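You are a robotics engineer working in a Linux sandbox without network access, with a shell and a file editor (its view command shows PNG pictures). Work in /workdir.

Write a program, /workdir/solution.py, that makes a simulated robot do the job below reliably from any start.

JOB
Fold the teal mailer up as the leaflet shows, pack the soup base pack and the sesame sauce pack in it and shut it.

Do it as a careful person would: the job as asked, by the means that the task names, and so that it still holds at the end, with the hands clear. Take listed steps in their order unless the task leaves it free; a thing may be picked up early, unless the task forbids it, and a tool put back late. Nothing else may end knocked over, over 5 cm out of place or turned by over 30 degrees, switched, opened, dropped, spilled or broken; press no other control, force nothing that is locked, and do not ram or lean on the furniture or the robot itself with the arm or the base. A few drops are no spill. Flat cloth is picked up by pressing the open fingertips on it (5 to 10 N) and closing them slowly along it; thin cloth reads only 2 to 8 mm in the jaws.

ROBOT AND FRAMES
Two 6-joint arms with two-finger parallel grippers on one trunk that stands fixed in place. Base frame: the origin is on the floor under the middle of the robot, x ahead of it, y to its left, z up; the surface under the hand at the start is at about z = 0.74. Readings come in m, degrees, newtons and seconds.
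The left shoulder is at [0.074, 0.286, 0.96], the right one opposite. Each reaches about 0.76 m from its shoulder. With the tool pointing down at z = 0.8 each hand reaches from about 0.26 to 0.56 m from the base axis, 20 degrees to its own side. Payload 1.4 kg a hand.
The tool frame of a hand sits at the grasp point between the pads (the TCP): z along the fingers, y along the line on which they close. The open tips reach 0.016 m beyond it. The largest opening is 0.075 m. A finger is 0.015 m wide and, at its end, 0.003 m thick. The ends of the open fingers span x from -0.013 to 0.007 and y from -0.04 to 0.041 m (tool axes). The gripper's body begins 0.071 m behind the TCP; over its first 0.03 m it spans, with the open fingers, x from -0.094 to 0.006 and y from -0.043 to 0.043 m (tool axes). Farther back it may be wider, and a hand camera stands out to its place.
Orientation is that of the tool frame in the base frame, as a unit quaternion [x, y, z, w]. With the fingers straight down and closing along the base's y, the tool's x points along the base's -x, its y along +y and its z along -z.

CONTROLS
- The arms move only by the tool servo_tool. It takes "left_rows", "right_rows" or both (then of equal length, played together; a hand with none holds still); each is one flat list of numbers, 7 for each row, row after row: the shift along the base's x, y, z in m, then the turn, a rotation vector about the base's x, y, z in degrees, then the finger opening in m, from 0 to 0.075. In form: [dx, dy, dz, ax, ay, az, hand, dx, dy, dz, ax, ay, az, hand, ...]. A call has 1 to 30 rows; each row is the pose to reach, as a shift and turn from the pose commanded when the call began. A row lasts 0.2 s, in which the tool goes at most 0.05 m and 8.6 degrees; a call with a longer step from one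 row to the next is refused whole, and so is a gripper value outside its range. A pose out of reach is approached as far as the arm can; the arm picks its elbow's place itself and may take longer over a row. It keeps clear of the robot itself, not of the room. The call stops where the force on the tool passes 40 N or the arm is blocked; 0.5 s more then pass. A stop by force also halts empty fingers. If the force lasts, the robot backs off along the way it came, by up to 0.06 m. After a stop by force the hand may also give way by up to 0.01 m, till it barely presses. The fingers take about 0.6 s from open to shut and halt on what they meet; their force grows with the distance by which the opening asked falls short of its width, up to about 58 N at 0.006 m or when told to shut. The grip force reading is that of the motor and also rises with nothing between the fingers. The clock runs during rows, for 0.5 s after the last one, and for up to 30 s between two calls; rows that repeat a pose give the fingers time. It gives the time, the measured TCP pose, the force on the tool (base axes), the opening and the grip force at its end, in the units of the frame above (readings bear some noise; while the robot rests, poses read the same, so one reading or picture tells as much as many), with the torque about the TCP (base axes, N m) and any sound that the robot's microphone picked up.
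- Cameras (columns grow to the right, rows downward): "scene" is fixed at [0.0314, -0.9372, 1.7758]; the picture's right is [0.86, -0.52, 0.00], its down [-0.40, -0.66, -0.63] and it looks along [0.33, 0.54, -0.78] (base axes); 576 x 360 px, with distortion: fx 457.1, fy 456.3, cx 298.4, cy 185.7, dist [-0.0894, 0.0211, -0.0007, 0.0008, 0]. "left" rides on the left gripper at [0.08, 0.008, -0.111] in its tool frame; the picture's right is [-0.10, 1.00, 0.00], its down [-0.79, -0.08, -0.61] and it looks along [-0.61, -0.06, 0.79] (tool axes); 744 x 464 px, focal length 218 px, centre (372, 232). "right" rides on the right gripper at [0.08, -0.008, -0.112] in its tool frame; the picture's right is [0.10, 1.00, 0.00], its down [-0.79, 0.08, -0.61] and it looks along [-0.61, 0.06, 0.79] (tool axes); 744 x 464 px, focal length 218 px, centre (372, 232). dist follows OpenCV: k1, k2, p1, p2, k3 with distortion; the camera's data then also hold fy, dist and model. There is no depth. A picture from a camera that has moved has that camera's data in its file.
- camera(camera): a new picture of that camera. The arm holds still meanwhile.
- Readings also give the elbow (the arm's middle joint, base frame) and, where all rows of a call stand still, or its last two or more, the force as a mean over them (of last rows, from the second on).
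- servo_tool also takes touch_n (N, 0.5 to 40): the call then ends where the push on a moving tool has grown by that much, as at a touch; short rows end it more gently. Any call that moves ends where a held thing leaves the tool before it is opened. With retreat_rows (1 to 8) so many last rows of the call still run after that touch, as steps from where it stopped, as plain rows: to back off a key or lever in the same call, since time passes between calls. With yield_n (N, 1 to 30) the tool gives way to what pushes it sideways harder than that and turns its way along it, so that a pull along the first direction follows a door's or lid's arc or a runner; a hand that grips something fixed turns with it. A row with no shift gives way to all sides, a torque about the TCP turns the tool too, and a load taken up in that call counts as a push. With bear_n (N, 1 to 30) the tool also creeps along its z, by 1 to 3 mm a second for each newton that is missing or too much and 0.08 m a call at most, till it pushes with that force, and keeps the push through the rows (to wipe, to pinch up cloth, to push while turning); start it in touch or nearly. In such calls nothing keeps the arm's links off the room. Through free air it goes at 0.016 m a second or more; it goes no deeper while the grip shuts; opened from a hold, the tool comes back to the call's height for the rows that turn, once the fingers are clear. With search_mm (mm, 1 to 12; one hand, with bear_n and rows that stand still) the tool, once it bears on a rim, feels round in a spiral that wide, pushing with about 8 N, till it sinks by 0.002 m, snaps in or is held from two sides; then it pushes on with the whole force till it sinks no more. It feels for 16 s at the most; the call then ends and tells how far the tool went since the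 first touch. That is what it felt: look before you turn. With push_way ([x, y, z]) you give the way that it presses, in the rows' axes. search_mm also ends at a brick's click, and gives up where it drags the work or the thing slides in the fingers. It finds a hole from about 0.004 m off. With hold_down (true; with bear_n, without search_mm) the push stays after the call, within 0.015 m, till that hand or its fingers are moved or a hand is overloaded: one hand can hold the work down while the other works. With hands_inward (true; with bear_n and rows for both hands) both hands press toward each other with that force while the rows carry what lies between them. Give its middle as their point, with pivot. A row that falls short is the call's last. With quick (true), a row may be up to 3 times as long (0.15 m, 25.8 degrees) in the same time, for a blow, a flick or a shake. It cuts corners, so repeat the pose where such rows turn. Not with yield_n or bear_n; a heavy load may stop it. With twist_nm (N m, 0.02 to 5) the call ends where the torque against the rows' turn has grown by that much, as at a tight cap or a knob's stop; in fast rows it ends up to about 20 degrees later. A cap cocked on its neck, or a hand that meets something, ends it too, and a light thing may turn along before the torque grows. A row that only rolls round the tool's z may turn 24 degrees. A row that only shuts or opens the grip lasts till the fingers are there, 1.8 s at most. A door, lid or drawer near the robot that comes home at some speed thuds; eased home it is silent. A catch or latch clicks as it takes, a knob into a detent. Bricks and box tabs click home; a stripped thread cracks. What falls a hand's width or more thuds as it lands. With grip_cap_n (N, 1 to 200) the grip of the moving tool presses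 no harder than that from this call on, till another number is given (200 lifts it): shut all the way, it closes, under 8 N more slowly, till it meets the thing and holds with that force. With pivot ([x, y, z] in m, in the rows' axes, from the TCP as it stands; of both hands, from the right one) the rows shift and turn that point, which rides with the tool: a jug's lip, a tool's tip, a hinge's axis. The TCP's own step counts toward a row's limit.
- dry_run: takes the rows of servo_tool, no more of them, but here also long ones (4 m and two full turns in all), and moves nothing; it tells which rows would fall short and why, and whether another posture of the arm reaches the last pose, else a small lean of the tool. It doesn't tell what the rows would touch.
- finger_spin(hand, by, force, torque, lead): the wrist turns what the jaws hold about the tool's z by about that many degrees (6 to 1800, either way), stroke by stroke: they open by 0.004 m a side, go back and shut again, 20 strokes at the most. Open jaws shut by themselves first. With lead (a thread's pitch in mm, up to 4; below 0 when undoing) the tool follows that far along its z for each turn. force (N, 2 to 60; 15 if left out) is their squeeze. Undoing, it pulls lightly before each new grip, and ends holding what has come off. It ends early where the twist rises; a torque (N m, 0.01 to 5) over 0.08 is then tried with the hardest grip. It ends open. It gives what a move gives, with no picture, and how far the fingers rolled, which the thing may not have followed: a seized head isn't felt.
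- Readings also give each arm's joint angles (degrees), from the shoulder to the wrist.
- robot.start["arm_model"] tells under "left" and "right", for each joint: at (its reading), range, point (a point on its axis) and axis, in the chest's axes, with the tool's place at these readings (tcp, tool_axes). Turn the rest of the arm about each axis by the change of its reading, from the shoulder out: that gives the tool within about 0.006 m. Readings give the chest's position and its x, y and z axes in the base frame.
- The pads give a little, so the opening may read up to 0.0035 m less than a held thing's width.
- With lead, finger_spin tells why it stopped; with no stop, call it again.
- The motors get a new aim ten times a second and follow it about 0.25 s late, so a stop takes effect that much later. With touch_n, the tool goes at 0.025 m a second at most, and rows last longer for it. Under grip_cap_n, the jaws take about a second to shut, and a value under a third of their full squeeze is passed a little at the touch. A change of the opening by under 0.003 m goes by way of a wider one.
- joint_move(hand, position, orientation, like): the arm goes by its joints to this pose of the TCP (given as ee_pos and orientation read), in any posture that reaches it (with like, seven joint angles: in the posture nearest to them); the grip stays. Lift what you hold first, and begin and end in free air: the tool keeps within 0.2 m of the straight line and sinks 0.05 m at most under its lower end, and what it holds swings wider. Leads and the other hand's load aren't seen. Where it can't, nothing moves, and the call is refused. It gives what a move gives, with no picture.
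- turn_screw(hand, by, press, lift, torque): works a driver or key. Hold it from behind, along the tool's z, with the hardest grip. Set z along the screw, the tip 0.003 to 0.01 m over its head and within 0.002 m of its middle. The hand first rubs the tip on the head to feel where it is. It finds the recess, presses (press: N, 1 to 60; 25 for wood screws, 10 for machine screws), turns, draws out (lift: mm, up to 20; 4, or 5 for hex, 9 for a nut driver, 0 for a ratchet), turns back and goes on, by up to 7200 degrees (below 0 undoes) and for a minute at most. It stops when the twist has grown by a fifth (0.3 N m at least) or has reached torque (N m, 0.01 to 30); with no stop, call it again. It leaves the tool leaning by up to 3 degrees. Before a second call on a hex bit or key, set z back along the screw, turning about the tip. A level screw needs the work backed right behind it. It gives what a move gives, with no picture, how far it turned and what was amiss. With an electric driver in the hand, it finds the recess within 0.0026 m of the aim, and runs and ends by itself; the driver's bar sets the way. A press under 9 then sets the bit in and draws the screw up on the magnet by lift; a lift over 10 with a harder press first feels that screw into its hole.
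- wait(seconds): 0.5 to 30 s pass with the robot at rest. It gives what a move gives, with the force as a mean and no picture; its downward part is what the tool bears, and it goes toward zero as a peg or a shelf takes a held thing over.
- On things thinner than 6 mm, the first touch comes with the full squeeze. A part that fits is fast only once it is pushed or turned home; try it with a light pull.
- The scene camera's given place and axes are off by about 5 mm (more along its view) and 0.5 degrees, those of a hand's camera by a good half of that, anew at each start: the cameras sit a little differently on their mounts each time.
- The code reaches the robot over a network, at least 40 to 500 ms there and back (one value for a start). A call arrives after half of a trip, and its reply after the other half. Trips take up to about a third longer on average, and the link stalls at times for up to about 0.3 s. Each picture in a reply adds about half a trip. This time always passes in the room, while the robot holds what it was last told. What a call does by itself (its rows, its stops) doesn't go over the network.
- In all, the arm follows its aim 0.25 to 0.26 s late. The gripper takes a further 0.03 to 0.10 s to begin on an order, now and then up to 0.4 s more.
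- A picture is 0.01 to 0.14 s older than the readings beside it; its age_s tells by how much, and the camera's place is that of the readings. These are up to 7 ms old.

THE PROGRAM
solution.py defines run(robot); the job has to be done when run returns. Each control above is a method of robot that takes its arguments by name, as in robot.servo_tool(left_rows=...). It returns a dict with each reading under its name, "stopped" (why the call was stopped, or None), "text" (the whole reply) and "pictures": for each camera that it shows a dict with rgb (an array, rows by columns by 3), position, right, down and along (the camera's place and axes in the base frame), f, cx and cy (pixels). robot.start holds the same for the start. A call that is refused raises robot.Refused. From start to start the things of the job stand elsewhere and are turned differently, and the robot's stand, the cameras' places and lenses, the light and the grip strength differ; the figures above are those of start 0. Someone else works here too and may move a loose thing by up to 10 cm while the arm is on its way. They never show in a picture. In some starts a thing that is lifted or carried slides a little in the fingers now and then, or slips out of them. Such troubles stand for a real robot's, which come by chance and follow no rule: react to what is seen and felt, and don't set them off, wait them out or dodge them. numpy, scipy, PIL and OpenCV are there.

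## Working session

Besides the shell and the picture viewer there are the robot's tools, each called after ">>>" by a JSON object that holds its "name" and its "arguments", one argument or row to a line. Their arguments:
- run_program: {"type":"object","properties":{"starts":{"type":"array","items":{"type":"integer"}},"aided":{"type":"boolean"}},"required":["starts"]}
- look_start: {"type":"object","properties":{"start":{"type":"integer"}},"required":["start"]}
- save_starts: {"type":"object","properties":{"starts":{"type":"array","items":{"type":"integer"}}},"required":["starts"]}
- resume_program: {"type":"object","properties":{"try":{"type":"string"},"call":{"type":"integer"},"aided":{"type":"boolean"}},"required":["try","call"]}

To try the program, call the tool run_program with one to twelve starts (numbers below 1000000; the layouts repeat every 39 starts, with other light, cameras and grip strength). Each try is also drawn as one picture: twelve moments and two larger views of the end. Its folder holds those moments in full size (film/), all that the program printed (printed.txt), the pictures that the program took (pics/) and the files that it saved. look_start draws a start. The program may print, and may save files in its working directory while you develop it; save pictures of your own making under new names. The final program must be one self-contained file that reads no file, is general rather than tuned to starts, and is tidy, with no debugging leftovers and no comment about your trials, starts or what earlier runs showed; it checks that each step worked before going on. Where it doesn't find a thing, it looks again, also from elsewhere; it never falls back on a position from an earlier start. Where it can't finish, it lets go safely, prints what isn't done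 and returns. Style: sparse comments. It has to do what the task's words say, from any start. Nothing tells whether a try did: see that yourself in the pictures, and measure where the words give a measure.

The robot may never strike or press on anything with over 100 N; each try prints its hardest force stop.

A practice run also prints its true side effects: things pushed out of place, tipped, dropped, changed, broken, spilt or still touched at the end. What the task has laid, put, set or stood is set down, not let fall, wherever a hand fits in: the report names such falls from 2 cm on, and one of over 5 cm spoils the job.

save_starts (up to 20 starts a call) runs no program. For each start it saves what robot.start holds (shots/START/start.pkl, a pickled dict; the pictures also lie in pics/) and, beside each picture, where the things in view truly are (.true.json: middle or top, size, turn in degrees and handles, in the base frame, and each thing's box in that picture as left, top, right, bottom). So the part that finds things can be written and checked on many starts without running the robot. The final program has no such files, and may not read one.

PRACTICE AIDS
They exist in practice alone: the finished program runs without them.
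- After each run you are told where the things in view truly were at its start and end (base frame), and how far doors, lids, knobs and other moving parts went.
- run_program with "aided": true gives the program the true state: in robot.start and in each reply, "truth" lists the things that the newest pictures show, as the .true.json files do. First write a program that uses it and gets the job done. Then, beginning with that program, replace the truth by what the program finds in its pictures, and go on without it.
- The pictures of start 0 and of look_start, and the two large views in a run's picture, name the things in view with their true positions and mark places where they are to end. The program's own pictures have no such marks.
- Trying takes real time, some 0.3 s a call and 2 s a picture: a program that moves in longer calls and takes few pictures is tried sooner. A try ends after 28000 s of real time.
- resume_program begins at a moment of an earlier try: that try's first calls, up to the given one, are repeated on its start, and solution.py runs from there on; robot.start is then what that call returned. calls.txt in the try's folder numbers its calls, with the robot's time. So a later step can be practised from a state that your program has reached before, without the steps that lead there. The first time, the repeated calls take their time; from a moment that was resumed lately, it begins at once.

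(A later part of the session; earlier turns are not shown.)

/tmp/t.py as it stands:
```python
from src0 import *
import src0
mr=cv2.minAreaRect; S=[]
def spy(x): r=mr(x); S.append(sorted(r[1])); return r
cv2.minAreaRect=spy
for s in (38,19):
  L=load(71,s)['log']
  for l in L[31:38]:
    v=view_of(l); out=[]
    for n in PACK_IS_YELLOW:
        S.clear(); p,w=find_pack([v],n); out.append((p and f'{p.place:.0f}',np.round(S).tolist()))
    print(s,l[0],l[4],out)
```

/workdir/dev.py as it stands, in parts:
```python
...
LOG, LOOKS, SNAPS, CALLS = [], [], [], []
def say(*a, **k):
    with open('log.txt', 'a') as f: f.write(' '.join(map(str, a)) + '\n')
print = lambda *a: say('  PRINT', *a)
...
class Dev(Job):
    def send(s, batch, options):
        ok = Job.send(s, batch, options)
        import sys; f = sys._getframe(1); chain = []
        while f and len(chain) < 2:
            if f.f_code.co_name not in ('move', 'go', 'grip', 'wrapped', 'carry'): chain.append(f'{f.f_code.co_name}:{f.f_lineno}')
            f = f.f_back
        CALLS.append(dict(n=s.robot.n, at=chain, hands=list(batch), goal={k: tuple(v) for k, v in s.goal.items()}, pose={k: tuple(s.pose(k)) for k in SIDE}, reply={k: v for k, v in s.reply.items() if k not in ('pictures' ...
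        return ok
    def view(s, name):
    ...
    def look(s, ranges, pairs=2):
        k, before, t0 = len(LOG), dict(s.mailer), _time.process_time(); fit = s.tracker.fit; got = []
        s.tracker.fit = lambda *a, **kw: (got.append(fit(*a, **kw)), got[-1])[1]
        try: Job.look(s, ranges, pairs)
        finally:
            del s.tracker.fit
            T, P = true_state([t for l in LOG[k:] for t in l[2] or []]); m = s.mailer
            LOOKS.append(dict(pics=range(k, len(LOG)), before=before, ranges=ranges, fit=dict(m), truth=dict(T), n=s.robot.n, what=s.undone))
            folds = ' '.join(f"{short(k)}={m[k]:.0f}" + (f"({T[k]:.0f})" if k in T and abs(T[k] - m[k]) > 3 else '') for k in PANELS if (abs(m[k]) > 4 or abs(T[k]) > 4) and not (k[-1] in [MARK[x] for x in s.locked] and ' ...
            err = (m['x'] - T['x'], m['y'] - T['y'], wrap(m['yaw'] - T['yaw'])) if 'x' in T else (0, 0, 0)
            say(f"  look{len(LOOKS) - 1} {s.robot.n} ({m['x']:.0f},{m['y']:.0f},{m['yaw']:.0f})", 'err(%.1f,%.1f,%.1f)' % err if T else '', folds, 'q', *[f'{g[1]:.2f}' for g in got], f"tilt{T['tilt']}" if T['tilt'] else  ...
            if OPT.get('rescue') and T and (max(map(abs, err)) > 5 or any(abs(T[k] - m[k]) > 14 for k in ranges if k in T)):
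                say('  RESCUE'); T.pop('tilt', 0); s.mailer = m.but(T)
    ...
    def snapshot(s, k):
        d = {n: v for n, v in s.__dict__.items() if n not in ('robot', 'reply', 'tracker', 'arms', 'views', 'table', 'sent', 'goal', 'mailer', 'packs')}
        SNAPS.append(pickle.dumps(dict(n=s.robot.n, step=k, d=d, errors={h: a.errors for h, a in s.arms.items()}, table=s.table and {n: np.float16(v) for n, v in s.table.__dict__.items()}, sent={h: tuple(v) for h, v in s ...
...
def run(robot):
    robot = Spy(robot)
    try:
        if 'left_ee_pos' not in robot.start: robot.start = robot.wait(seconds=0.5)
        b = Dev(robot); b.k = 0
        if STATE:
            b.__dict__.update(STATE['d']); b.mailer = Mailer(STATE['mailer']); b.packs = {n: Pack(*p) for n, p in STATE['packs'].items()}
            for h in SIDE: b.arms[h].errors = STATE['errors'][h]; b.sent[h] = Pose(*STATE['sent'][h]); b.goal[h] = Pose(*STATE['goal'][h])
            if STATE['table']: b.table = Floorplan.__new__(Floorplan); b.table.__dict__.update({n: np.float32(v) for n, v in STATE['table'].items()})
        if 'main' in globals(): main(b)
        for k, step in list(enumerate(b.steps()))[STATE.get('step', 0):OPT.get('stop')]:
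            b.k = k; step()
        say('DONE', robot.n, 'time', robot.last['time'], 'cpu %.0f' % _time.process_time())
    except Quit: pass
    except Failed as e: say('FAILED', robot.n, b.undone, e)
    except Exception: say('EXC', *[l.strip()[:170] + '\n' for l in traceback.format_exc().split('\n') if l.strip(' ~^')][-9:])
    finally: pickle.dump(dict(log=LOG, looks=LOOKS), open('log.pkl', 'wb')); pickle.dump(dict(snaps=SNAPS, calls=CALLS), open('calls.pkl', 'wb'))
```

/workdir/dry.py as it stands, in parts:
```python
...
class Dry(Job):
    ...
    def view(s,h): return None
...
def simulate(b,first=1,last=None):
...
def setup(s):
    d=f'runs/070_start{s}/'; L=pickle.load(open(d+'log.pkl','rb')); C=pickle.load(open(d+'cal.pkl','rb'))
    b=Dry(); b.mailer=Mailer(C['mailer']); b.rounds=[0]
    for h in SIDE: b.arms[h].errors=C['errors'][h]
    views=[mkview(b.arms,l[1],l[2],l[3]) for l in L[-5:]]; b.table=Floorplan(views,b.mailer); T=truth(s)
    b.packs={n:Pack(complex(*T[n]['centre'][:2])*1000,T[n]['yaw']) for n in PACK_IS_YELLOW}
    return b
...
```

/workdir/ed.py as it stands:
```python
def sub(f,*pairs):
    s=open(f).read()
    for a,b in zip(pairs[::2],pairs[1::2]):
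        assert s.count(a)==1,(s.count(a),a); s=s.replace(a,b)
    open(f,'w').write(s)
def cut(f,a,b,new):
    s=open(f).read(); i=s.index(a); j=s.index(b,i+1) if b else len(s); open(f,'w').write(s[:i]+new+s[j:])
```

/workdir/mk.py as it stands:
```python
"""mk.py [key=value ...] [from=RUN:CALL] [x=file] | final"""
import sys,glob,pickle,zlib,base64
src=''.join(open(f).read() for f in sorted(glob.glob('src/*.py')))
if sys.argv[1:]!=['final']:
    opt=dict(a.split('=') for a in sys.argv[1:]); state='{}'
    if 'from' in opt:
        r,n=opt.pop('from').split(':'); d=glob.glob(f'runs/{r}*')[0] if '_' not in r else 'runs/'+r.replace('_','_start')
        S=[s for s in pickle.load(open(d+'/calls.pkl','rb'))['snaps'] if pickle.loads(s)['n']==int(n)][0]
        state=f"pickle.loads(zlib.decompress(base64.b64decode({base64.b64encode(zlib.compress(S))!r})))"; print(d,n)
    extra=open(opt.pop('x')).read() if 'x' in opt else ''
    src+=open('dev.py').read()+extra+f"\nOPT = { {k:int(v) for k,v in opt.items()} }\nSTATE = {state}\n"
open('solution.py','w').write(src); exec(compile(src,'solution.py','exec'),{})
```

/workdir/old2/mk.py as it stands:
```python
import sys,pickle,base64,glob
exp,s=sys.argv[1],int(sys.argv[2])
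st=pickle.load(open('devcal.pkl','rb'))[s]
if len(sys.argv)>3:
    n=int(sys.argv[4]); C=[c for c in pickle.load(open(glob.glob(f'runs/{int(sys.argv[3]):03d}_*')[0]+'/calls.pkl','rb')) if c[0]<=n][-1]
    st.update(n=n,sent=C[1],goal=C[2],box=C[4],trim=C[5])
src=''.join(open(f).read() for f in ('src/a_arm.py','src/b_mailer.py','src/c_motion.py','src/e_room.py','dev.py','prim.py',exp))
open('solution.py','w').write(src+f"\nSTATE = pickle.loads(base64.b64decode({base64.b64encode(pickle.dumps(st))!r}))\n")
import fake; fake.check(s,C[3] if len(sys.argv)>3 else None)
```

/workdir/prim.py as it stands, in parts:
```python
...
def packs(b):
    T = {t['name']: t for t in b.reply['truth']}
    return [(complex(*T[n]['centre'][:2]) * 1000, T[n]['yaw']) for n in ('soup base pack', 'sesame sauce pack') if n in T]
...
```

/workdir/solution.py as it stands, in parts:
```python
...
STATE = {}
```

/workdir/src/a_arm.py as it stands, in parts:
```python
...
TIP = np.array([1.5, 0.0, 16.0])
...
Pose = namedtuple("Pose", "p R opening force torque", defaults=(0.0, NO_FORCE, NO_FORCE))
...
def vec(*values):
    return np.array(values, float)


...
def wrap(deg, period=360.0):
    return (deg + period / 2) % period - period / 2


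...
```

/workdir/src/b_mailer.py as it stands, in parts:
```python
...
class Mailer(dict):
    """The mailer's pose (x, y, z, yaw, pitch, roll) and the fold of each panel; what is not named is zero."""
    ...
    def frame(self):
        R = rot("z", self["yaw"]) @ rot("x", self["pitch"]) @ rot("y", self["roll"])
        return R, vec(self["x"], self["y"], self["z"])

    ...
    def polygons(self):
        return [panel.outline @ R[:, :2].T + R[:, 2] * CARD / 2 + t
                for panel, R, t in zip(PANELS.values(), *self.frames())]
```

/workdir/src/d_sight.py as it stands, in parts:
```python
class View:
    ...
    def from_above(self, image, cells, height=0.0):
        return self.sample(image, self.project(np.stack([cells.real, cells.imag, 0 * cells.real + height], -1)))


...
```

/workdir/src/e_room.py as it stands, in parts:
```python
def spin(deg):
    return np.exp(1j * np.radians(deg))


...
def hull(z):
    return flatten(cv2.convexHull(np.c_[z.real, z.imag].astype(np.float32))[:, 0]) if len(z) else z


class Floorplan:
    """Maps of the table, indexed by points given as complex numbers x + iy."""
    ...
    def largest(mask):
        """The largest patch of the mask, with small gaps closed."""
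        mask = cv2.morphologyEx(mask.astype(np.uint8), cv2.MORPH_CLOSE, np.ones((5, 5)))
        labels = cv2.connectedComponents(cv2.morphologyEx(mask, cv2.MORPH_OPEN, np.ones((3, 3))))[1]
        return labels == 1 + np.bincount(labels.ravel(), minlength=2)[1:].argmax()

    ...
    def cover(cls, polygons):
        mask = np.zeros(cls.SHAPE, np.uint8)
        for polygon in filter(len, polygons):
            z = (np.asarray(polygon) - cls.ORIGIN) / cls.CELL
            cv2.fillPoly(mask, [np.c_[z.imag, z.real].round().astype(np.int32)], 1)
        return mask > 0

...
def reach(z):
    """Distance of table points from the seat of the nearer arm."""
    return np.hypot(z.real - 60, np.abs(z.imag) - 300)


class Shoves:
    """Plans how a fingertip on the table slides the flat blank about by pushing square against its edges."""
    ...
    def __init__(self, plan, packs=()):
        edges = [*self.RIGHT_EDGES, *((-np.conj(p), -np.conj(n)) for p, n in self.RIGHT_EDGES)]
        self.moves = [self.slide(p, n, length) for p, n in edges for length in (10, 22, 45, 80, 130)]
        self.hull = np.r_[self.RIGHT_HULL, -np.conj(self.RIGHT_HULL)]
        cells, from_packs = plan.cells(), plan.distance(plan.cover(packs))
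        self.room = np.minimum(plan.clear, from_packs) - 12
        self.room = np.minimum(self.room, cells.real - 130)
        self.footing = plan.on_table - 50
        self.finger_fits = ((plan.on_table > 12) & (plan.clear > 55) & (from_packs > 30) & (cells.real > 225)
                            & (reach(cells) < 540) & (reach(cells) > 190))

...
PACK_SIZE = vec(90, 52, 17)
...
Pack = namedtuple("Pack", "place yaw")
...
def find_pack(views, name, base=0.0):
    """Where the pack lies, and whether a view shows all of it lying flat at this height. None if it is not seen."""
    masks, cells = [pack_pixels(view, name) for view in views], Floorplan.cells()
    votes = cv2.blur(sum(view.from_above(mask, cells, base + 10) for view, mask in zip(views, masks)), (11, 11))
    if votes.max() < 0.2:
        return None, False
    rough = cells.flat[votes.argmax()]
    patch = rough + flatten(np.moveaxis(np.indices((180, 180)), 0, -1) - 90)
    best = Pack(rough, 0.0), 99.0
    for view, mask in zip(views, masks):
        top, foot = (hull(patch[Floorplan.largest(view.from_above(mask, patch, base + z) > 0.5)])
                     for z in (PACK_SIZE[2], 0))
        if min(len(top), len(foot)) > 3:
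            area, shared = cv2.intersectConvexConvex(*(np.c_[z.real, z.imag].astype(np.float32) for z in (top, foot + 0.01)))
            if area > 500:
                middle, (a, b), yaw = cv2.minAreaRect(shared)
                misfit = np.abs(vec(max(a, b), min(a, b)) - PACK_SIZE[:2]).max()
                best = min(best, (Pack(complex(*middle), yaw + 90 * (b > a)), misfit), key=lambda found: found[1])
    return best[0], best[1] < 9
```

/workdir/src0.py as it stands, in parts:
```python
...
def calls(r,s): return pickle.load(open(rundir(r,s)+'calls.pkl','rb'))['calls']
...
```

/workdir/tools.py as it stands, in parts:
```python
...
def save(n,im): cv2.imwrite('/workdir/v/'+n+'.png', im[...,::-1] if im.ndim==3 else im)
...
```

View /workdir/v/a.png

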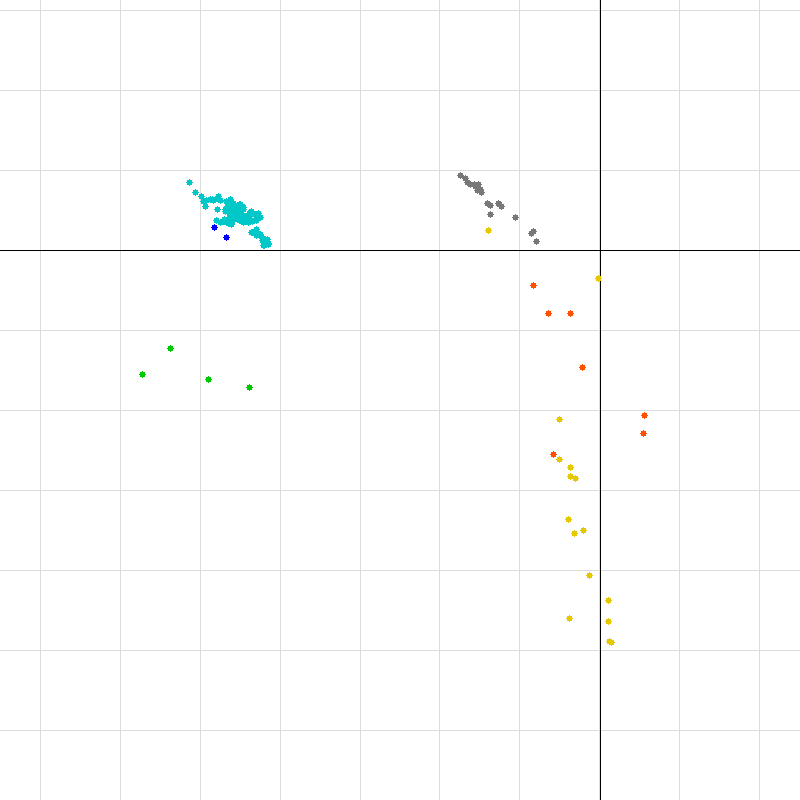

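```bash
cd /workdir && python3 - <<'E'
from ed import *
cut('src/e_room.py','        top, foot = (hull','    return best[0], best[1] < 9','''        # Cast onto the level of its top, and onto that down to which its sides show, the pack is what both share.
        outlines = [hull(patch[Floorplan.largest(view.from_above(mask, patch, base + z) > 0.5)])
                    for z in np.linspace(PACK_SIZE[2], 0, 3)]
        for pair in ((outlines[0], outline + 0.01 + 0.02j) for outline in outlines if min(map(len, outlines)) > 3):
            area, shared = cv2.intersectConvexConvex(*(np.c_[z.real, z.imag].astype(np.float32) for z in pair))
            if area > 500:
                middle, (a, b), yaw = cv2.minAreaRect(shared)
                misfit = np.abs(vec(max(a, b), min(a, b)) + 1 - PACK_SIZE[:2]).max()
                best = min(best, (Pack(complex(*middle), yaw + 90 * (b > a)), misfit), key=lambda found: found[1])
''')
cut('src/e_room.py','        outlines = [hull','    return best[0], best[1] < 9','''        shared = True
        for z in np.linspace(PACK_SIZE[2], 0, 3):
            outline = np.argwhere(Floorplan.largest(view.from_above(mask, patch, base + z) > 0.5).T)
            if len(outline) < 500:
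                break
            shared &= cv2.fillConvexPoly(np.zeros(patch.shape, np.uint8), cv2.convexHull(outline), 1) > 0
            middle, (a, b), yaw = cv2.minAreaRect(np.argwhere(shared))
            misfit = np.abs(vec(max(a, b), min(a, b)) + 1 - PACK_SIZE[:2]).max()
            if misfit < best[1]:
                best = Pack(patch[0, 0] + complex(*middle), yaw + 90 * (b > a)), misfit
''')
sub('dev.py',"'mailer', 'packs')}","'mailer', 'packs')}; d['rounds'] = [(dict(m), x) for m, x in s.rounds]",
"b.mailer = Mailer(STATE['mailer']);","b.mailer = Mailer(STATE['mailer']); b.rounds = [(Mailer(m), x) for m, x in b.rounds];",
"""            LOOKS.append(""","""            if 'x' in T:
                if s.__dict__.get('gauged') != len(s.rounds):
                    g = spin(m['yaw'] - T['yaw']); s.gauge = complex(m['x'], m['y']) - g * complex(T['x'], T['y']), g; s.gauged = len(s.rounds)
                    say('  gauge %.1f %.1f %.1f' % (m['x'] - T['x'], m['y'] - T['y'], m['yaw'] - T['yaw']))
                z = s.gauge[0] + s.gauge[1] * complex(T['x'], T['y']); T.update(x=z.real, y=z.imag, yaw=T['yaw'] + np.angle(s.gauge[1], deg=True))
            LOOKS.append(""","mailer=dict(s.mailer)))\n        return ok","mailer=dict(s.mailer), gauge=s.__dict__.get('gauge')))\n        return ok")
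E
python3 - < /tmp/t.py; python3 - <<'E'
from dry import *
b=setup(19); b.audit=False; print(simulate(b,1,3),b.mailer,b.packs)
S=Shoves(b.table,map(corners,b.packs.values()))
im=np.dstack([S.finger_fits*120,(S.room>0)*120,(b.table.on_table>0)*160]).astype(np.uint8); im[Floorplan.cover(map(flatten,b.mailer.polygons()))]+=90
save('a',cv2.resize(im[::-1,::-1],None,fx=3,fy=3,interpolation=0))
E
```

```text
38 left 64 [('363+164j', [[55.0, 94.0], [54.0, 92.0], [53.0, 90.0]]), ('510+166j', [[54.0, 92.0], [49.0, 89.0], [44.0, 83.0]])]
38 right 65 [('364+164j', [[67.0, 98.0], [58.0, 91.0], [50.0, 85.0]]), ('511+166j', [[54.0, 100.0], [53.0, 88.0], [51.0, 75.0]])]
38 left 67 [('368+163j', [[55.0, 94.0], [55.0, 90.0], [55.0, 87.0]]), ('518+166j', [[54.0, 95.0], [50.0, 90.0], [46.0, 84.0]])]
38 right 68 [('366+162j', [[63.0, 97.0], [56.0, 91.0], [50.0, 84.0]]), ('514+164j', [[53.0, 98.0], [53.0, 87.0], [53.0, 75.0]])]
38 scene 70 [('357+152j', [[58.0, 95.0], [56.0, 93.0], [55.0, 92.0]]), ('505+155j', [[55.0, 92.0], [52.0, 90.0], [49.0, 90.0]])]
38 right 72 [('368+165j', [[53.0, 92.0], [53.0, 87.0], [53.0, 81.0]]), ('520+169j', [[55.0, 97.0], [47.0, 86.0], [38.0, 75.0]])]
38 left 80 [('363+163j', [[56.0, 94.0], [55.0, 92.0], [53.0, 89.0]]), ('510+166j', [[55.0, 92.0], [49.0, 88.0], [44.0, 85.0]])]
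19 left 64 [('401-58j', [[60.0, 77.0], [54.0, 76.0], [47.0, 75.0]]), (None, [])]
19 right 65 [('403-55j', [[54.0, 98.0], [54.0, 92.0], [54.0, 85.0]]), (None, [])]
19 left 67 [('411-56j', [[59.0, 93.0], [53.0, 93.0], [47.0, 93.0]]), ('701-21j', [[56.0, 100.0], [55.0, 89.0], [53.0, 77.0]])]
19 right 68 [('407-54j', [[55.0, 96.0], [54.0, 91.0], [53.0, 86.0]]), (None, [])]
19 scene 70 [('403-49j', [[60.0, 96.0], [56.0, 95.0], [52.0, 93.0]]), ('687-2j', [[56.0, 95.0], [53.0, 90.0], [50.0, 85.0]])]
19 right 72 [('407-53j', [[53.0, 92.0], [53.0, 90.0], [53.0, 88.0]]), ('690-34j', [[40.0, 98.0], [39.0, 80.0], [35.0, 67.0]])]
19 right 84 [('394-625j', [[53.0, 91.0], [53.0, 89.0], [53.0, 87.0]]), (None, [])]
 r8>390-640j RAKE r42>470-610j.... FAILED bring the blank between the arms it did not work in several tries {'x': np.float64(525.1476888962725), 'y': np.float64(-107.19278374041332), 'yaw': np.float64(-132.52037032619026)} {'soup base pack': Pack(place=np.complex128(390-640j), yaw=np.float64(-45.85509739626673)), 'sesame sauce pack': Pack(place=np.complex128(470-610j), yaw=np.float64(-37.09283729704155))}
```

View /workdir/v/a.png

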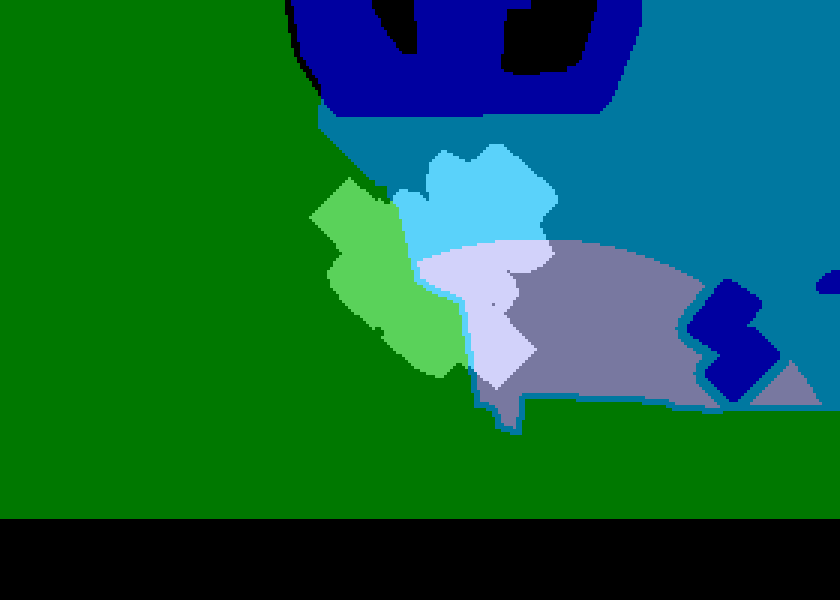

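```bash
cd /workdir && python3 - <<'E'
from ed import *
sub('src/e_room.py','(reach(cells) < 540)','(reach(cells) < 590)')
E
python3 mk.py rescue=1
```

```text
(no output)
```

>>> {"name": "run_program", "arguments": {
  "starts": [38,19],
  "aided": true
}}

```text
start 38: the program ran to its end; ended at 1258 s after 470 calls; force stops 0; side effects: none; picture: runs/072_start38/film.png
truly, at the start (base frame, m): teal mailer middle [0.376, -0.141, 0.741], turned -92.0 degrees; soup base pack middle [0.367, 0.159, 0.748], turned 19.0 degrees; teal mailer inside top [0.38, -0.141, 0.743], turned -92.0 degrees; sesame sauce pack middle [0.517, 0.159, 0.748], turned 48.0 degrees; teal mailer right front ear middle [0.292, -0.245, 0.741], turned to -0.0 degrees (shut 90.0, open 0.0); teal mailer right outer wall middle [0.371, -0.259, 0.741], turned to -0.0 degrees (shut 90.0, open 0.0); teal mailer front wall middle [0.295, -0.137, 0.741], turned to 0.0 degrees (shut 90.0, open 0.0); teal mailer right wall top middle [0.37, -0.291, 0.741], turned to -0.0 degrees (shut 90.0, open 0.0); teal mailer right inner wall middle [0.368, -0.323, 0.741], turned to -0.0 degrees (shut 90.0, open 0.0); teal mailer right back ear middle [0.451, -0.251, 0.741], turned to 0.0 degrees (shut 90.0, open 0.0); teal mailer back wall middle [0.457, -0.144, 0.741], turned to -0.0 degrees (shut 90.0, open 0.0); teal mailer left front ear middle [0.301, -0.03, 0.741], turned to -0.0 degrees (shut 90.0, open 0.0); teal mailer left outer wall middle [0.381, -0.023, 0.741], turned to -0.0 degrees (shut 90.0, open 0.0); teal mailer right lid wing middle [0.532, -0.246, 0.741], turned to 0.0 degrees (shut 90.0, open 0.0); teal mailer left back ear middle [0.46, -0.036, 0.741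], turned to 0.0 degrees (shut 90.0, open 0.0); teal mailer lid middle [0.536, -0.147, 0.741], turned to -0.0 degrees (shut 90.0, open 0.0)
truly, at the end (base frame, m): teal mailer middle [0.456, 0.164, 0.791], turned -174.0 degrees; soup base pack middle [0.339, -0.461, 0.748], turned -30.0 degrees; teal mailer inside top [0.456, 0.161, 0.787], turned -174.0 degrees; sesame sauce pack middle [0.486, -0.434, 0.748], turned -18.0 degrees; teal mailer right front ear middle [0.35, 0.145, 0.852], turned to -1.1 degrees (shut 90.0, open 0.0); teal mailer right outer wall middle [0.339, 0.152, 0.791], turned to 0.3 degrees (shut 90.0, open 0.0); teal mailer right inner wall middle [0.274, 0.145, 0.791], turned to 0.0 degrees (shut 90.0, open 0.0); teal mailer front wall middle [0.457, 0.155, 0.852], turned to 82.1 degrees (shut 90.0, open 0.0); teal mailer right back ear middle [0.354, 0.109, 0.742], turned to -0.1 degrees (shut 90.0, open 0.0); teal mailer left front ear middle [0.564, 0.167, 0.852], turned to -1.1 degrees (shut 90.0, open 0.0); red t-shirt middle [0.44, -0.658, 0.766], its own corners (two of the hem, then the upper outer ends) [[0.385, -0.681, 0.746], [0.411, -0.634, 0.742], [0.45, -0.692, 0.741], [0.439, -0.512, 0.747]], the middle of its top edge [0.48, -0.62, 0.742], 20% lying open; teal mailer back wall middle [0.461, 0.118, 0.742], turned to 70.9 degrees (shut 90.0, open 0.0); teal mailer left outer wall middle [0.574, 0.176, 0.791], turned to 0.1 degrees (shut 90.0, open 0.0); teal mailer left wall top middle [0.606, 0.179, 0.791], turned to -0.2 degrees (shut 90.0, open 0.0); teal mailer right lid wing middle [0.371, 0.029, 0.742], turned to 1.4 degrees (shut 90.0, open 0.0); teal mailer left back ear middle [0.568, 0.13, 0.742], turned to 1.1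 degrees (shut 90.0, open 0.0)
truly, parts that move: teal mailer right front ear turns from 90 (shut) to 0 (open) degrees: -0 at the start, -5.7 to -0 on the way, -1.1 at the end; teal mailer right outer wall turns from 90 (shut) to 0 (open) degrees: -0 at the start, -0 to 0.3 on the way, 0.3 at the end; teal mailer front wall turns from 90 (shut) to 0 (open) degrees: 0 at the start, -0.1 to 138.8 on the way, 82.1 at the end; teal mailer right wall top turns from 90 (shut) to 0 (open) degrees: -0 at the start, -0 to -0 on the way, 0 at the end; teal mailer right inner wall turns from 90 (shut) to 0 (open) degrees: -0 at the start, -0 to -0 on the way, 0 at the end; teal mailer right back ear turns from 90 (shut) to 0 (open) degrees: 0 at the start, -1.1 to 0.1 on the way, -0.1 at the end; teal mailer back wall turns from 90 (shut) to 0 (open) degrees: -0 at the start, -0 to 90.8 on the way, 70.9 at the end; teal mailer left front ear turns from 90 (shut) to 0 (open) degrees: -0 at the start, -5.7 to -0 on the way, -1.1 at the end

start 19: the program ran to its end; ended at 1363 s after 508 calls; force stops 2, the hardest at 40 N; side effects: none; picture: runs/072_start19/film.png
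truly, at the start (base frame, m): teal mailer middle [0.492, -0.311, 0.741], turned -108.0 degrees; soup base pack middle [0.402, -0.041, 0.748], turned 55.0 degrees; teal mailer inside top [0.495, -0.312, 0.743], turned -108.0 degrees; sesame sauce pack middle [0.688, 0.005, 0.748], turned -2.0 degrees; teal mailer front wall middle [0.415, -0.287, 0.741], turned to 0.0 degrees (shut 90.0, open 0.0); teal mailer right front ear middle [0.383, -0.389, 0.741], turned to -0.0 degrees (shut 90.0, open 0.0); teal mailer left front ear middle [0.449, -0.185, 0.741], turned to -0.0 degrees (shut 90.0, open 0.0); teal mailer right outer wall middle [0.456, -0.424, 0.741], turned to -0.0 degrees (shut 90.0, open 0.0); teal mailer right wall top middle [0.446, -0.455, 0.741], turned to -0.0 degrees (shut 90.0, open 0.0); teal mailer left outer wall middle [0.528, -0.199, 0.741], turned to -0.0 degrees (shut 90.0, open 0.0); teal mailer right inner wall middle [0.436, -0.485, 0.741], turned to -0.0 degrees (shut 90.0, open 0.0); teal mailer left wall top middle [0.538, -0.168, 0.741], turned to -0.0 degrees (shut 90.0, open 0.0); teal mailer back wall middle [0.569, -0.336, 0.741], turned to -0.0 degrees (shut 90.0, open 0.0); teal mailer right back ear middle [0.535, -0.438, 0.741], turned to 0.0 degrees (shut 90.0, open 0.0); teal mailer left inner wall middle [0.548, -0.137, 0.741], turned to -0.0 degrees (shut 90.0, open 0.0); teal mailer left back ear middle [0.6, -0.233, 0.741], turned to 0.0 degrees (shut 90.0, open 0.0)
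truly, at the end (base frame, m): teal mailer middle [0.399, 0.001, 0.765], turned -148.0 degrees; soup base pack middle [0.411, -0.626, 0.748], turned -43.0 degrees; teal mailer inside top [0.402, -0.003, 0.765], turned -148.0 degrees; sesame sauce pack middle [0.374, -0.708, 0.748], turned -54.0 degrees; teal mailer right lid wing middle [0.397, -0.183, 0.742], turned to 0.3 degrees (shut 90.0, open 0.0); teal mailer right back ear middle [0.347, -0.119, 0.742], turned to 0.1 degrees (shut 90.0, open 0.0); teal mailer right inner wall middle [0.244, -0.095, 0.765], turned to 0.0 degrees (shut 90.0, open 0.0); teal mailer tuck flap middle [0.521, -0.195, 0.742], turned to 0.7 degrees (shut 90.0, open 0.0); teal mailer right wall top middle [0.271, -0.079, 0.765], turned to -0.1 degrees (shut 90.0, open 0.0); teal mailer right outer wall middle [0.299, -0.061, 0.765], turned to -0.3 degrees (shut 90.0, open 0.0); teal mailer lid middle [0.481, -0.131, 0.742], turned to 0.1 degrees (shut 90.0, open 0.0); teal mailer right front ear middle [0.289, -0.025, 0.815], turned to -1.0 degrees (shut 90.0, open 0.0); teal mailer left front ear middle [0.472, 0.088, 0.815], turned to -1.0 degrees (shut 90.0, open 0.0); teal mailer front wall middle [0.381, 0.031, 0.816], turned to 84.2 degrees (shut 90.0, open 0.0); teal mailer back wall middle [0.439, -0.064, 0.742], turned to 26.9 degrees (shut 90.0, open 0.0); teal mailer left outer wall middle [0.5, 0.063, 0.765], turned to 0.1 degrees (shut 90.0, open 0.0)
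truly, parts that move: teal mailer front wall turns from 90 (shut) to 0 (open) degrees: 0 at the start, 0 to 140.7 on the way, 84.2 at the end; teal mailer right front ear turns from 90 (shut) to 0 (open) degrees: -0 at the start, -8.7 to -0 on the way, -1 at the end; teal mailer left front ear turns from 90 (shut) to 0 (open) degrees: -0 at the start, -8.7 to -0 on the way, -1 at the end; teal mailer right outer wall turns from 90 (shut) to 0 (open) degrees: -0 at the start, -0.4 to 0.8 on the way, -0.3 at the end; teal mailer right wall top turns from 90 (shut) to 0 (open) degrees: -0 at the start, -0.1 to -0 on the way, -0.1 at the end; teal mailer left outer wall turns from 90 (shut) to 0 (open) degrees: -0 at the start, -5.1 to 1.1 on the way, 0.1 at the end; teal mailer right inner wall turns from 90 (shut) to 0 (open) degrees: -0 at the start, -0 to 0.1 on the way, 0 at the end; teal mailer left wall top turns from 90 (shut) to 0 (open) degrees: -0 at the start, -4 to -0 on the way, -0.6 at the end
```

```bash
cd /workdir; ./ll | cut -c1-200 | head -190
```

```text
== runs/072_start19
8 calibrate  
  misfit 20 1.3 24.8
  misfit 19 0.8 3.1
  gauge -7.9 -14.2 -2.2
  look0 62 (484,-325,-110) err(0.0,0.0,0.0)  q 0.80 
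70 pick soup  (right,0,8) {'soup': (402, -41, 8, 55, 0), 'sesa': (688, 5, 8, -2, 0)} (406-55j,53)
77 put_down soup  (390-640j,-46) (right,0,8)  
84 rake sesam {'soup': (411, -626, 8, -43, 0), 'sesa': (688, 5, 8, -2, 0)} (688-2j,178)
95 pick sesam (right,0,42) {'soup': (411, -626, 8, -43, 0), 'sesa': (666, -29, 8, 17, 0)} (667-39j,17)
103 put_down sesam (350-720j,-55) (right,0,42)  
  look1 115 (484,-325,-110) err(-0.0,0.5,0.0)  q 0.87 
115 shove (378-528j,371-437j)  
  look2 124 (512,-262,-121) err(0.5,-1.2,-0.2)  q 0.77 
124 shove (467-460j,362-365j)  
  look3 133 (495,-215,-148) err(-0.5,0.6,0.0)  q 0.73 
133 shove (610-471j,541-410j)  
  look4 142 (462,-147,-155) err(1.2,-0.6,-0.3)  q 0.78 
142 shove (475-391j,530-376j)  
  look5 151 (470,-143,-148) err(1.6,-1.1,-0.2)  q 0.85 
151 shove (621-377j,593-327j)  
  look6 160 (445,-101,-147) err(1.3,-0.1,-0.3)  q 0.71 
160 shove (629-313j,585-178j)  
  !! 162 ['stopped in row 4 (right hand): the force on the tool passed its limit at 40 N (the readings are from after the stop); the commanded pose is now the measured one']
  PRINT Trying to bring the blank between the arms: stopped in row 4 (right hand): the force on the tool passed its limit at 40 N (the readings are from after the stop); the commanded pose is now the 
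162 back_off  
  look7 170 (440,-98,-147) err(-0.6,0.4,-0.4)  q 0.69 
170 shove (622-312j,580-177j)  
  !! 172 ['stopped in row 4 (right hand): the force on the tool passed its limit at 40 N (the readings are from after the stop); the commanded pose is now the measured one']
  PRINT Trying to bring the blank between the arms: stopped in row 4 (right hand): the force on the tool passed its limit at 40 N (the readings are from after the stop); the commanded pose is now the 
172 back_off  
  look8 180 (436,-94,-149) err(-0.1,0.1,-0.1)  q 0.71 
180 shove (349-238j,380-225j)  
  look9 189 (437,-95,-149) err(1.2,-0.7,-0.2)  q 0.72 
189 shove (613-314j,590-225j)  
  look10 198 (389,-37,-140) err(1.2,-0.5,-0.3)  q 0.72 
198 shove (577+38j,555+63j)  
  look11 207 (381,-32,-135) err(1.0,-0.3,-0.2)  q 0.72 
207 shove (604-203j,587-174j)  
  look12 216 (363,-17,-132) err(1.5,-0.7,-0.4)  q 0.74 
216 calibrate  
  misfit 43 1.4 21.9
  misfit 42 1.1 3.1
  gauge 5.1 -12.3 -2.3
  look13 273 (363,-20,-132) err(0.0,0.0,0.0)  q 0.92 
273 raise_front  
  look14 300 (367,-18,-132) err(0.2,-0.0,-0.1) fr=64 ba=28 q 0.73 
300 crease_front  
  look15 319 (368,-17,-133) err(-0.7,-0.2,0.0) fr=85 ba=28 q 0.83 
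319 raise_back  
  look16 340 (368,-17,-133) err(12.3,-92.6,18.1) fr=85 ba=77(27) q 0.46 0.16 0.16 tilt26
  RESCUE
  PRINT Trying to raise the back wall: the mailer is not to be made out
340 back_off  
344 recentre 360-25j -134  
  PRINT Trying to raise the back wall: the card is not between the fingers
349 back_off  
  look17 368 (356,75,-151) err(-8.3,13.5,-0.9) fr=83 ba=27 q 0.43 0.37 0.40 tilt26
  RESCUE
  PRINT Trying to raise the back wall: the mailer is not to be made out
368 back_off  
372 recentre 360-25j -134  
  PRINT Trying to raise the back wall: the card is not between the fingers
377 back_off  
  look18 396 (364,62,-150) err(-9.8,15.2,-0.6) fr=83 ba=26 q 0.15 0.37 0.38 tilt26
  RESCUE
  PRINT Trying to raise the back wall: the mailer is not to be made out
396 back_off  
400 recentre 360-25j -134  
  PRINT Trying to raise the back wall: the card is not between the fingers
407 back_off  
  look19 426 (374,47,-149) err(-10.3,18.0,-2.0) fr=84 ba=26 q 0.45 0.41 0.39 tilt26
  RESCUE
  PRINT Trying to raise the back wall: the mailer is not to be made out
426 back_off  
430 recentre 360-25j -134  
  PRINT Trying to raise the back wall: the card is not between the fingers
436 back_off  
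  look20 455 (384,29,-147) err(-11.7,26.5,4.4) fr=84 ba=26 q 0.41 0.38 0.40 tilt27
  RESCUE
  PRINT Trying to raise the back wall: the mailer is not to be made out
455 back_off  
459 recentre 360-25j -134  
  PRINT Trying to raise the back wall: the card is not between the fingers
464 back_off  
  look21 483 (396,2,-152) err(-8.6,15.4,-1.1) fr=84 ba=27 q 0.42 0.38 0.41 tilt27
  RESCUE
  PRINT Trying to raise the back wall: the mailer is not to be made out
483 back_off  
487 recentre 360-25j -134  
  PRINT Trying to raise the back wall: the right hand cannot reach that far
487 back_off  
  look22 504 (405,-13,-150) err(0.0,0.0,0.0) fr=84 ba=27 q 0.44 0.40 0.41 tilt27
  PRINT Trying to raise the back wall: the mailer is not to be made out
504 back_off  
FAILED 508 raise the back wall it did not work in several tries
== runs/072_start38
8 calibrate  
  misfit 24 0.9 1.6
  gauge 4.2 5.2 1.1
  look0 62 (380,-136,-91) err(0.0,0.0,0.0)  q 0.95 
70 pick soup  (right,0,30) {'soup': (367, 159, 8, 19, 0), 'sesa': (517, 159, 8, 48, 0)} (365+163j,21)
77 put_down soup  (355-460j,-28) (right,0,30)  
85 pick sesam (right,0,42) {'soup': (339, -461, 8, -30, 0), 'sesa': (517, 159, 8, 48, 0)} (518+167j,49)
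94 put_down sesam (500-430j,-16) (right,0,42)  
  look1 105 (380,-136,-91) err(0.5,-0.1,-0.1)  q 0.94 
105 shove (553+4j,569-50j)  
  look2 115 (376,-150,-99) err(0.3,-0.5,-0.1)  q 0.92 
115 shove (276-285j,266-144j)  
  look3 124 (408,-65,-122) err(-0.3,0.0,0.1)  q 0.93 
124 shove (626-243j,537-220j)  
  look4 133 (352,-17,-129) err(-1.0,-0.3,0.2)  q 0.93 
133 shove (301+122j,332+109j)  
  look5 142 (369,-31,-134) err(-0.8,-0.1,0.1)  q 0.94 
142 calibrate  
  misfit 48 1.1 2.1
  gauge 1.1 5.0 1.3
  look6 199 (368,-31,-134) err(0.0,0.0,0.0)  q 0.93 
199 raise_front  
  PRINT Trying to raise the front wall: the card is not between the fingers
213 back_off  
  look7 226 (372,-33,-134) err(0.1,0.4,-0.2)  q 0.95 
226 raise_front  
  look8 255 (373,-33,-134) err(-0.7,0.6,0.2) fr=64 ba=28 q 0.76 
255 crease_front  
  look9 274 (374,-34,-134) err(-0.2,-0.1,0.2) fr=84 ba=27 q 0.83 tilt1
274 raise_back  
  look10 289 (374,-33,-134) err(-0.1,0.1,-0.1) fr=83 ba=81 q 0.92 
289 recentre 380-40j -95  
  PRINT Trying to fold the ears in: the card is not between the fingers
295 back_off  
  look11 314 (374,-33,-134) err(-79.1,-204.0,38.9) fr=83 ba=81(71) q 0.13 0.17 0.15 tilt71
  RESCUE
  PRINT Trying to fold the ears in: the mailer is not to be made out
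314 back_off  
320 recentre 380-40j -95  
  PRINT Trying to fold the ears in: the left hand cannot reach that far
320 back_off  
  look12 339 (453,171,-173) err(0.0,0.0,0.0) fr=82 ba=71 q 0.12 0.12 0.14 tilt71
  PRINT Trying to fold the ears in: the mailer is not to be made out
339 back_off  
345 recentre 380-40j -95  
  PRINT Trying to fold the ears in: the left hand cannot reach that far
345 back_off  
  look13 364 (453,171,-173) err(0.0,0.0,0.0) fr=82 ba=71 q 0.13 0.15 0.13 tilt71
  PRINT Trying to fold the ears in: the mailer is not to be made out
364 back_off  
370 recentre 380-40j -95  
  PRINT Trying to fold the ears in: the left hand cannot reach that far
370 back_off  
  look14 389 (453,171,-173) err(0.0,0.0,0.0) fr=82 ba=71 q 0.12 0.16 0.14 tilt71
  PRINT Trying to fold the ears in: the mailer is not to be made out
389 back_off  
395 recentre 380-40j -95  
  PRINT Trying to fold the ears in: the left hand cannot reach that far
395 back_off  
  look15 414 (453,171,-173) err(0.0,0.0,0.0) fr=82 ba=71 q 0.12 0.15 0.14 tilt71
  PRINT Trying to fold the ears in: the mailer is not to be made out
414 back_off  
420 recentre 380-40j -95  
  PRINT Trying to fold the ears in: the left hand cannot reach that far
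420 back_off  
  look16 439 (453,171,-173) err(0.0,0.0,0.0) fr=82 ba=71 q 0.13 0.16 0.14 tilt71
  PRINT Trying to fold the ears in: the mailer is not to be made out
439 back_off  
445 recentre 380-40j -95  
  PRINT Trying to fold the ears in: the left hand cannot reach that far
445 back_off  
  look17 464 (453,171,-173) err(0.0,0.0,0.0) fr=82 ba=71 q 0.12 0.15 0.14 tilt71
  PRINT Trying to fold the ears in: the mailer is not to be made out
464 back_off  
FAILED 470 fold the ears in it did not work in several tries
```

```bash
cd /workdir && ls -l --time-style=full-iso runs/072_start*/log.txt runs/070_start*/log.txt runs/069*/log.txt | cut -c30-; head -3 runs/072_start38/calls.txt | cut -c1-150; python3 - <<'E'
from src0 import *
import collections
for s in (38,):
    C=calls(72,s); t=0; D=collections.OrderedDict()
    for c in C:
        if c['n']>296: break
        k='<'.join(a.split(':')[0] for a in c['at']); d=D.setdefault(k,[0,0]); d[0]+=c['reply']['time']-t; d[1]+=1; t=c['reply']['time']
    print(t,{k:(round(v[0]),v[1]) for k,v in D.items()})
E
cat > tr.py <<'E'
"""tr.py RUN START FROM TO: trace of calls in the box frame"""
from src0 import *
r,s,a,b=map(int,sys.argv[1:5])
def short(k): return ''.join(w[0] for w in k.split()) + k[-1] if ' ' in k else k[0] + k[-1] if k[-1] in '+-' else k[:2]
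f=lambda v:','.join(f'{x:.0f}' for x in v); last={}
for c in calls(r,s):
    if a<=c['n']<=b:
        B,o=Mailer(c['mailer']).frame(); out=[]; T=dict(c['truth'][0])
        for h in c['hands']:
            G,P=Pose(*c['goal'][h]),Pose(*c['pose'][h]); tip=lambda P:B.T@(P.p+P.R@TIP-o)
            out.append(f"{h[0]}({f(tip(P))}) m({f(tip(P)-tip(G))}) F({f(B.T@c['reply'][h+'_wrist_force'])}) o{P.opening:.0f}")
        if 'x' in T and c['gauge']:
            z=c['gauge'][0]+c['gauge'][1]*complex(T['x'],T['y']); d=B.T@(vec(z.real,z.imag,0)-o); T.update(x=d[0],y=d[1],yaw=wrap(T['yaw']+np.angle(c['gauge'][1],deg=True)-c['mailer']['yaw']))
        ch={k:v for k,v in T.items() if abs(v-last.get(k,0))>1.8}; last.update(ch)
        print(c['n'],c['at'][0].split(':')[0][:7],*out,'|',*[f'{short(k)}={v:.0f}' for k,v in ch.items()],c['truth'][1] if len(sys.argv)>5 else '')
E
python3 tr.py 72 38 200 213; echo; python3 tr.py 72 38 227 240; echo;  python3 tr.py 72 38 275 298; echo; python3 tr.py 72 19 320 328
```

```text
 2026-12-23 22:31:34.945959757 +0000 runs/069_start38/log.txt
 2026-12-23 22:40:31.621606418 +0000 runs/070_start14/log.txt
 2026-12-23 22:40:35.151306098 +0000 runs/070_start17/log.txt
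 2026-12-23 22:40:52.378365451 +0000 runs/070_start19/log.txt
 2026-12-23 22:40:17.947088583 +0000 runs/070_start26/log.txt
 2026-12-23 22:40:27.610983927 +0000 runs/070_start27/log.txt
 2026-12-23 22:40:12.893817364 +0000 runs/070_start30/log.txt
 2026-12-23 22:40:31.207798983 +0000 runs/070_start33/log.txt
 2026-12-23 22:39:26.609976996 +0000 runs/070_start6/log.txt
 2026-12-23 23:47:49.267594266 +0000 runs/072_start19/log.txt
 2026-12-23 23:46:38.654124364 +0000 runs/072_start38/log.txt
1 2.8 s servo_tool
2 2.9 s camera
3 3.1 s camera
618.8 {'survey<find_mailer': (5, 2), 'park<survey': (6, 2), 'calibrate<find_mailer': (72, 24), 'park<calibrate': (20, 4), 'enter<look': (76, 17), 'park<look': (41, 11), 'survey<find_packs': (5, 2), 'pick<ferry': (24, 10), 'settle<pick': (3, 4), 'put_down<ferry': (20, 7), 'let_go<put_down': (5, 4), 'park<put_down': (7, 2), 'shove<shove_blank': (42, 20), 'calibrate<until': (80, 24), 'enter<raise_front': (9, 2), 'pin<raise_front': (8, 4), 'raise_front<act': (66, 19), 'settle<raise_front': (5, 6), 'pinch<raise_front': (3, 2), 'back_off<until': (11, 5), 'park<back_off': (6, 2), 'rise<raise_front': (3, 1), 'park<raise_front': (2, 1), 'enter<take_front': (8, 2), 'take_front<crease_front': (3, 2), 'settle<take_front': (4, 5), 'pinch<take_front': (4, 2), 'crease_front<act': (32, 2), 'leave_front<crease_front': (3, 2), 'enter<raise_back': (4, 1), 'pin<raise_back': (4, 2), 'raise_back<act': (36, 3), 'rise<raise_back': (3, 1), 'take_front<recentre': (3, 2)}
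200 enter l(-52,-93,74) m(1,-2,-0) F(-2,-1,2) o67 r(-35,97,77) m(0,-1,-3) F(9,-4,-0) o0 | 
201 pin r(-38,95,28) m(-3,-3,-2) F(6,-3,0) o0 | 
202 pin r(-36,97,6) m(-1,-1,1) F(2,-2,20) o0 | 
203 raise_f l(-52,-84,11) m(0,-2,0) F(-0,-3,1) o67 | 
204 settle l(-52,-81,11) m(1,1,1) F(1,-2,2) o67 | 
205 settle l(-53,-80,11) m(0,2,1) F(1,3,-1) o67 | 
206 settle l(-54,-84,9) m(-1,-2,-2) F(1,2,-0) o67 | 
207 raise_f l(-54,-78,5) m(-1,-0,0) F(0,-6,3) o67 | 
208 raise_f l(-49,-7,129) m(-1,26,6) F(-1,-3,-1) o67 | 
209 raise_f l(-49,-83,51) m(-1,1,-2) F(-0,3,-2) o67 | 
210 raise_f l(-44,-50,31) m(1,18,9) F(-0,-1,-0) o60 | 
211 raise_f l(-46,18,141) m(-1,9,10) F(0,-2,-0) o60 | 
212 raise_f l(-46,5,131) m(-1,9,9) F(-0,1,-0) o0 | 
213 pinch l(-46,5,131) m(-1,9,9) F(-1,-1,0) o0 | 

227 enter l(-54,-96,74) m(-1,-5,-1) F(-0,-2,0) o66 r(-33,95,80) m(2,-3,0) F(-3,2,-0) o0 | 
228 pin r(-34,96,32) m(1,-2,2) F(5,-1,1) o0 | 
229 pin r(-34,96,6) m(1,-2,1) F(1,1,20) o0 | 
230 raise_f l(-54,-86,11) m(-1,-3,1) F(-1,-1,1) o66 | 
231 settle l(-53,-82,9) m(0,1,-1) F(-2,-5,1) o66 | 
232 settle l(-53,-81,10) m(-0,1,-0) F(-1,-0,0) o66 | 
233 settle l(-53,-81,10) m(-0,1,-0) F(-1,-1,0) o66 | 
234 raise_f l(-53,-78,4) m(-0,-1,-0) F(1,-4,3) o66 | 
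235 raise_f l(-49,-31,116) m(-1,2,-7) F(-1,-0,0) o66 | y=14 ti=43 ba=42 fr=6 
236 raise_f l(-48,-83,52) m(-1,1,-1) F(-2,5,-2) o66 | y=2 ti=16 ba=15 fr=1 
237 raise_f l(-45,-56,26) m(-0,11,4) F(0,2,0) o60 | 
238 raise_f l(-46,6,128) m(-1,-3,-3) F(0,-4,-1) o60 | y=24 ti=57 ba=56 fr=4 
239 raise_f l(-46,-5,122) m(-1,-0,-1) F(2,2,-0) o2 | y=29 ti=64 ba=64 fr=1 
240 pinch l(-46,-5,122) m(-1,-0,-1) F(-0,-1,-0) o2 | 

275 enter l(-191,9,83) m(-3,1,3) F(-1,2,2) o36 r(114,250,136) m(-1,1,4) F(0,-1,0) o0 | fr=83 ba=27 
276 pin l(-191,9,33) m(-3,1,3) F(-2,2,0) o36 | 
277 pin l(-189,8,8) m(-1,0,3) F(1,-0,15) o36 | 
278 raise_b r(51,240,61) m(6,15,4) F(1,9,-0) o0 | ti=3 o-=3 
279 raise_b r(44,-95,109) m(-1,2,5) F(-1,2,2) o0 | ti=0 tu=2 o-=-0 li=13 
281 raise_b r(111,181,178) m(-4,1,4) F(1,-3,-0) o0 | li=1 ba=80 
282 rise l(-189,8,61) m(-1,0,-4) F(-0,0,-1) o36 | 
283 enter l(-124,-147,148) m(-1,-1,-2) F(-1,1,-0) o75 r(151,119,151) m(-0,1,1) F(-1,2,-1) o75 | 
286 enter l(-57,-123,224) m(-1,-1,-1) F(-0,-1,-1) o75 r(127,51,225) m(2,0,0) F(0,-1,-2) o75 | 
289 park l(-250,-354,190) m(-2,1,-0) F(1,-0,0) o75 r(311,185,195) m(-4,-1,5) F(1,-2,-1) o75 | 
290 enter r(-13,-80,128) m(2,4,5) F(9,3,-1) o40 | x=-135 y=-68 ya=-25 tu=1 ba=91 
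291 take_fr r(-19,-43,108) m(-4,15,26) F(-1,1,4) o40 | x=-177 y=-90 ya=-28 ti=9 ba=70 
292 take_fr r(-18,-53,35) m(-3,1,6) F(-1,-0,1) o28 | x=-202 y=-85 ya=-39 ti=71 
293 settle r(-14,-54,30) m(1,0,0) F(-0,-1,0) o28 | 
294 settle r(-15,-54,30) m(-0,0,1) F(1,1,1) o28 | 
295 pinch r(-15,-54,29) m(0,0,0) F(2,1,0) o0 | 
296 back_of l(-249,-353,190) m(-2,1,-0) F(0,0,-0) o75 | 
297 back_of l(-245,-355,278) m(1,-2,-2) F(1,-1,-1) o75 | 
298 park l(-248,-354,190) m(-1,0,0) F(1,-1,2) o75 | 

320 enter l(-191,10,83) m(-3,2,3) F(4,-2,0) o36 r(114,251,131) m(-1,2,-2) F(1,-2,-0) o0 | fr=84 ba=28 
321 pin l(-189,9,33) m(-1,1,3) F(-2,1,1) o36 | 
322 pin l(-196,-27,-49) m(-8,-35,-54) F(-1,-1,3) o36 | x=-36 y=-35 ya=6 ti=36 i-=-4 t-=-4 o-=-5 
323 raise_b r(46,225,57) m(1,1,-3) F(-1,3,-1) o0 | x=-41 y=-67 ya=-5 ti=38 
324 raise_b r(48,-100,100) m(3,-2,-4) F(-3,1,1) o0 | ya=-9 
326 raise_b r(116,179,174) m(1,-1,1) F(-2,1,0) o0 | ya=-5 
327 rise l(-191,6,62) m(-3,-2,-3) F(-0,-0,-1) o36 | x=-60 y=-72 ya=-18 ti=26 t-=-1 o-=-1 i-=-1 
328 enter l(-127,-143,150) m(-0,0,-0) F(1,0,0) o72 r(154,116,149) m(1,2,-1) F(-0,1,-1) o75 | 
```

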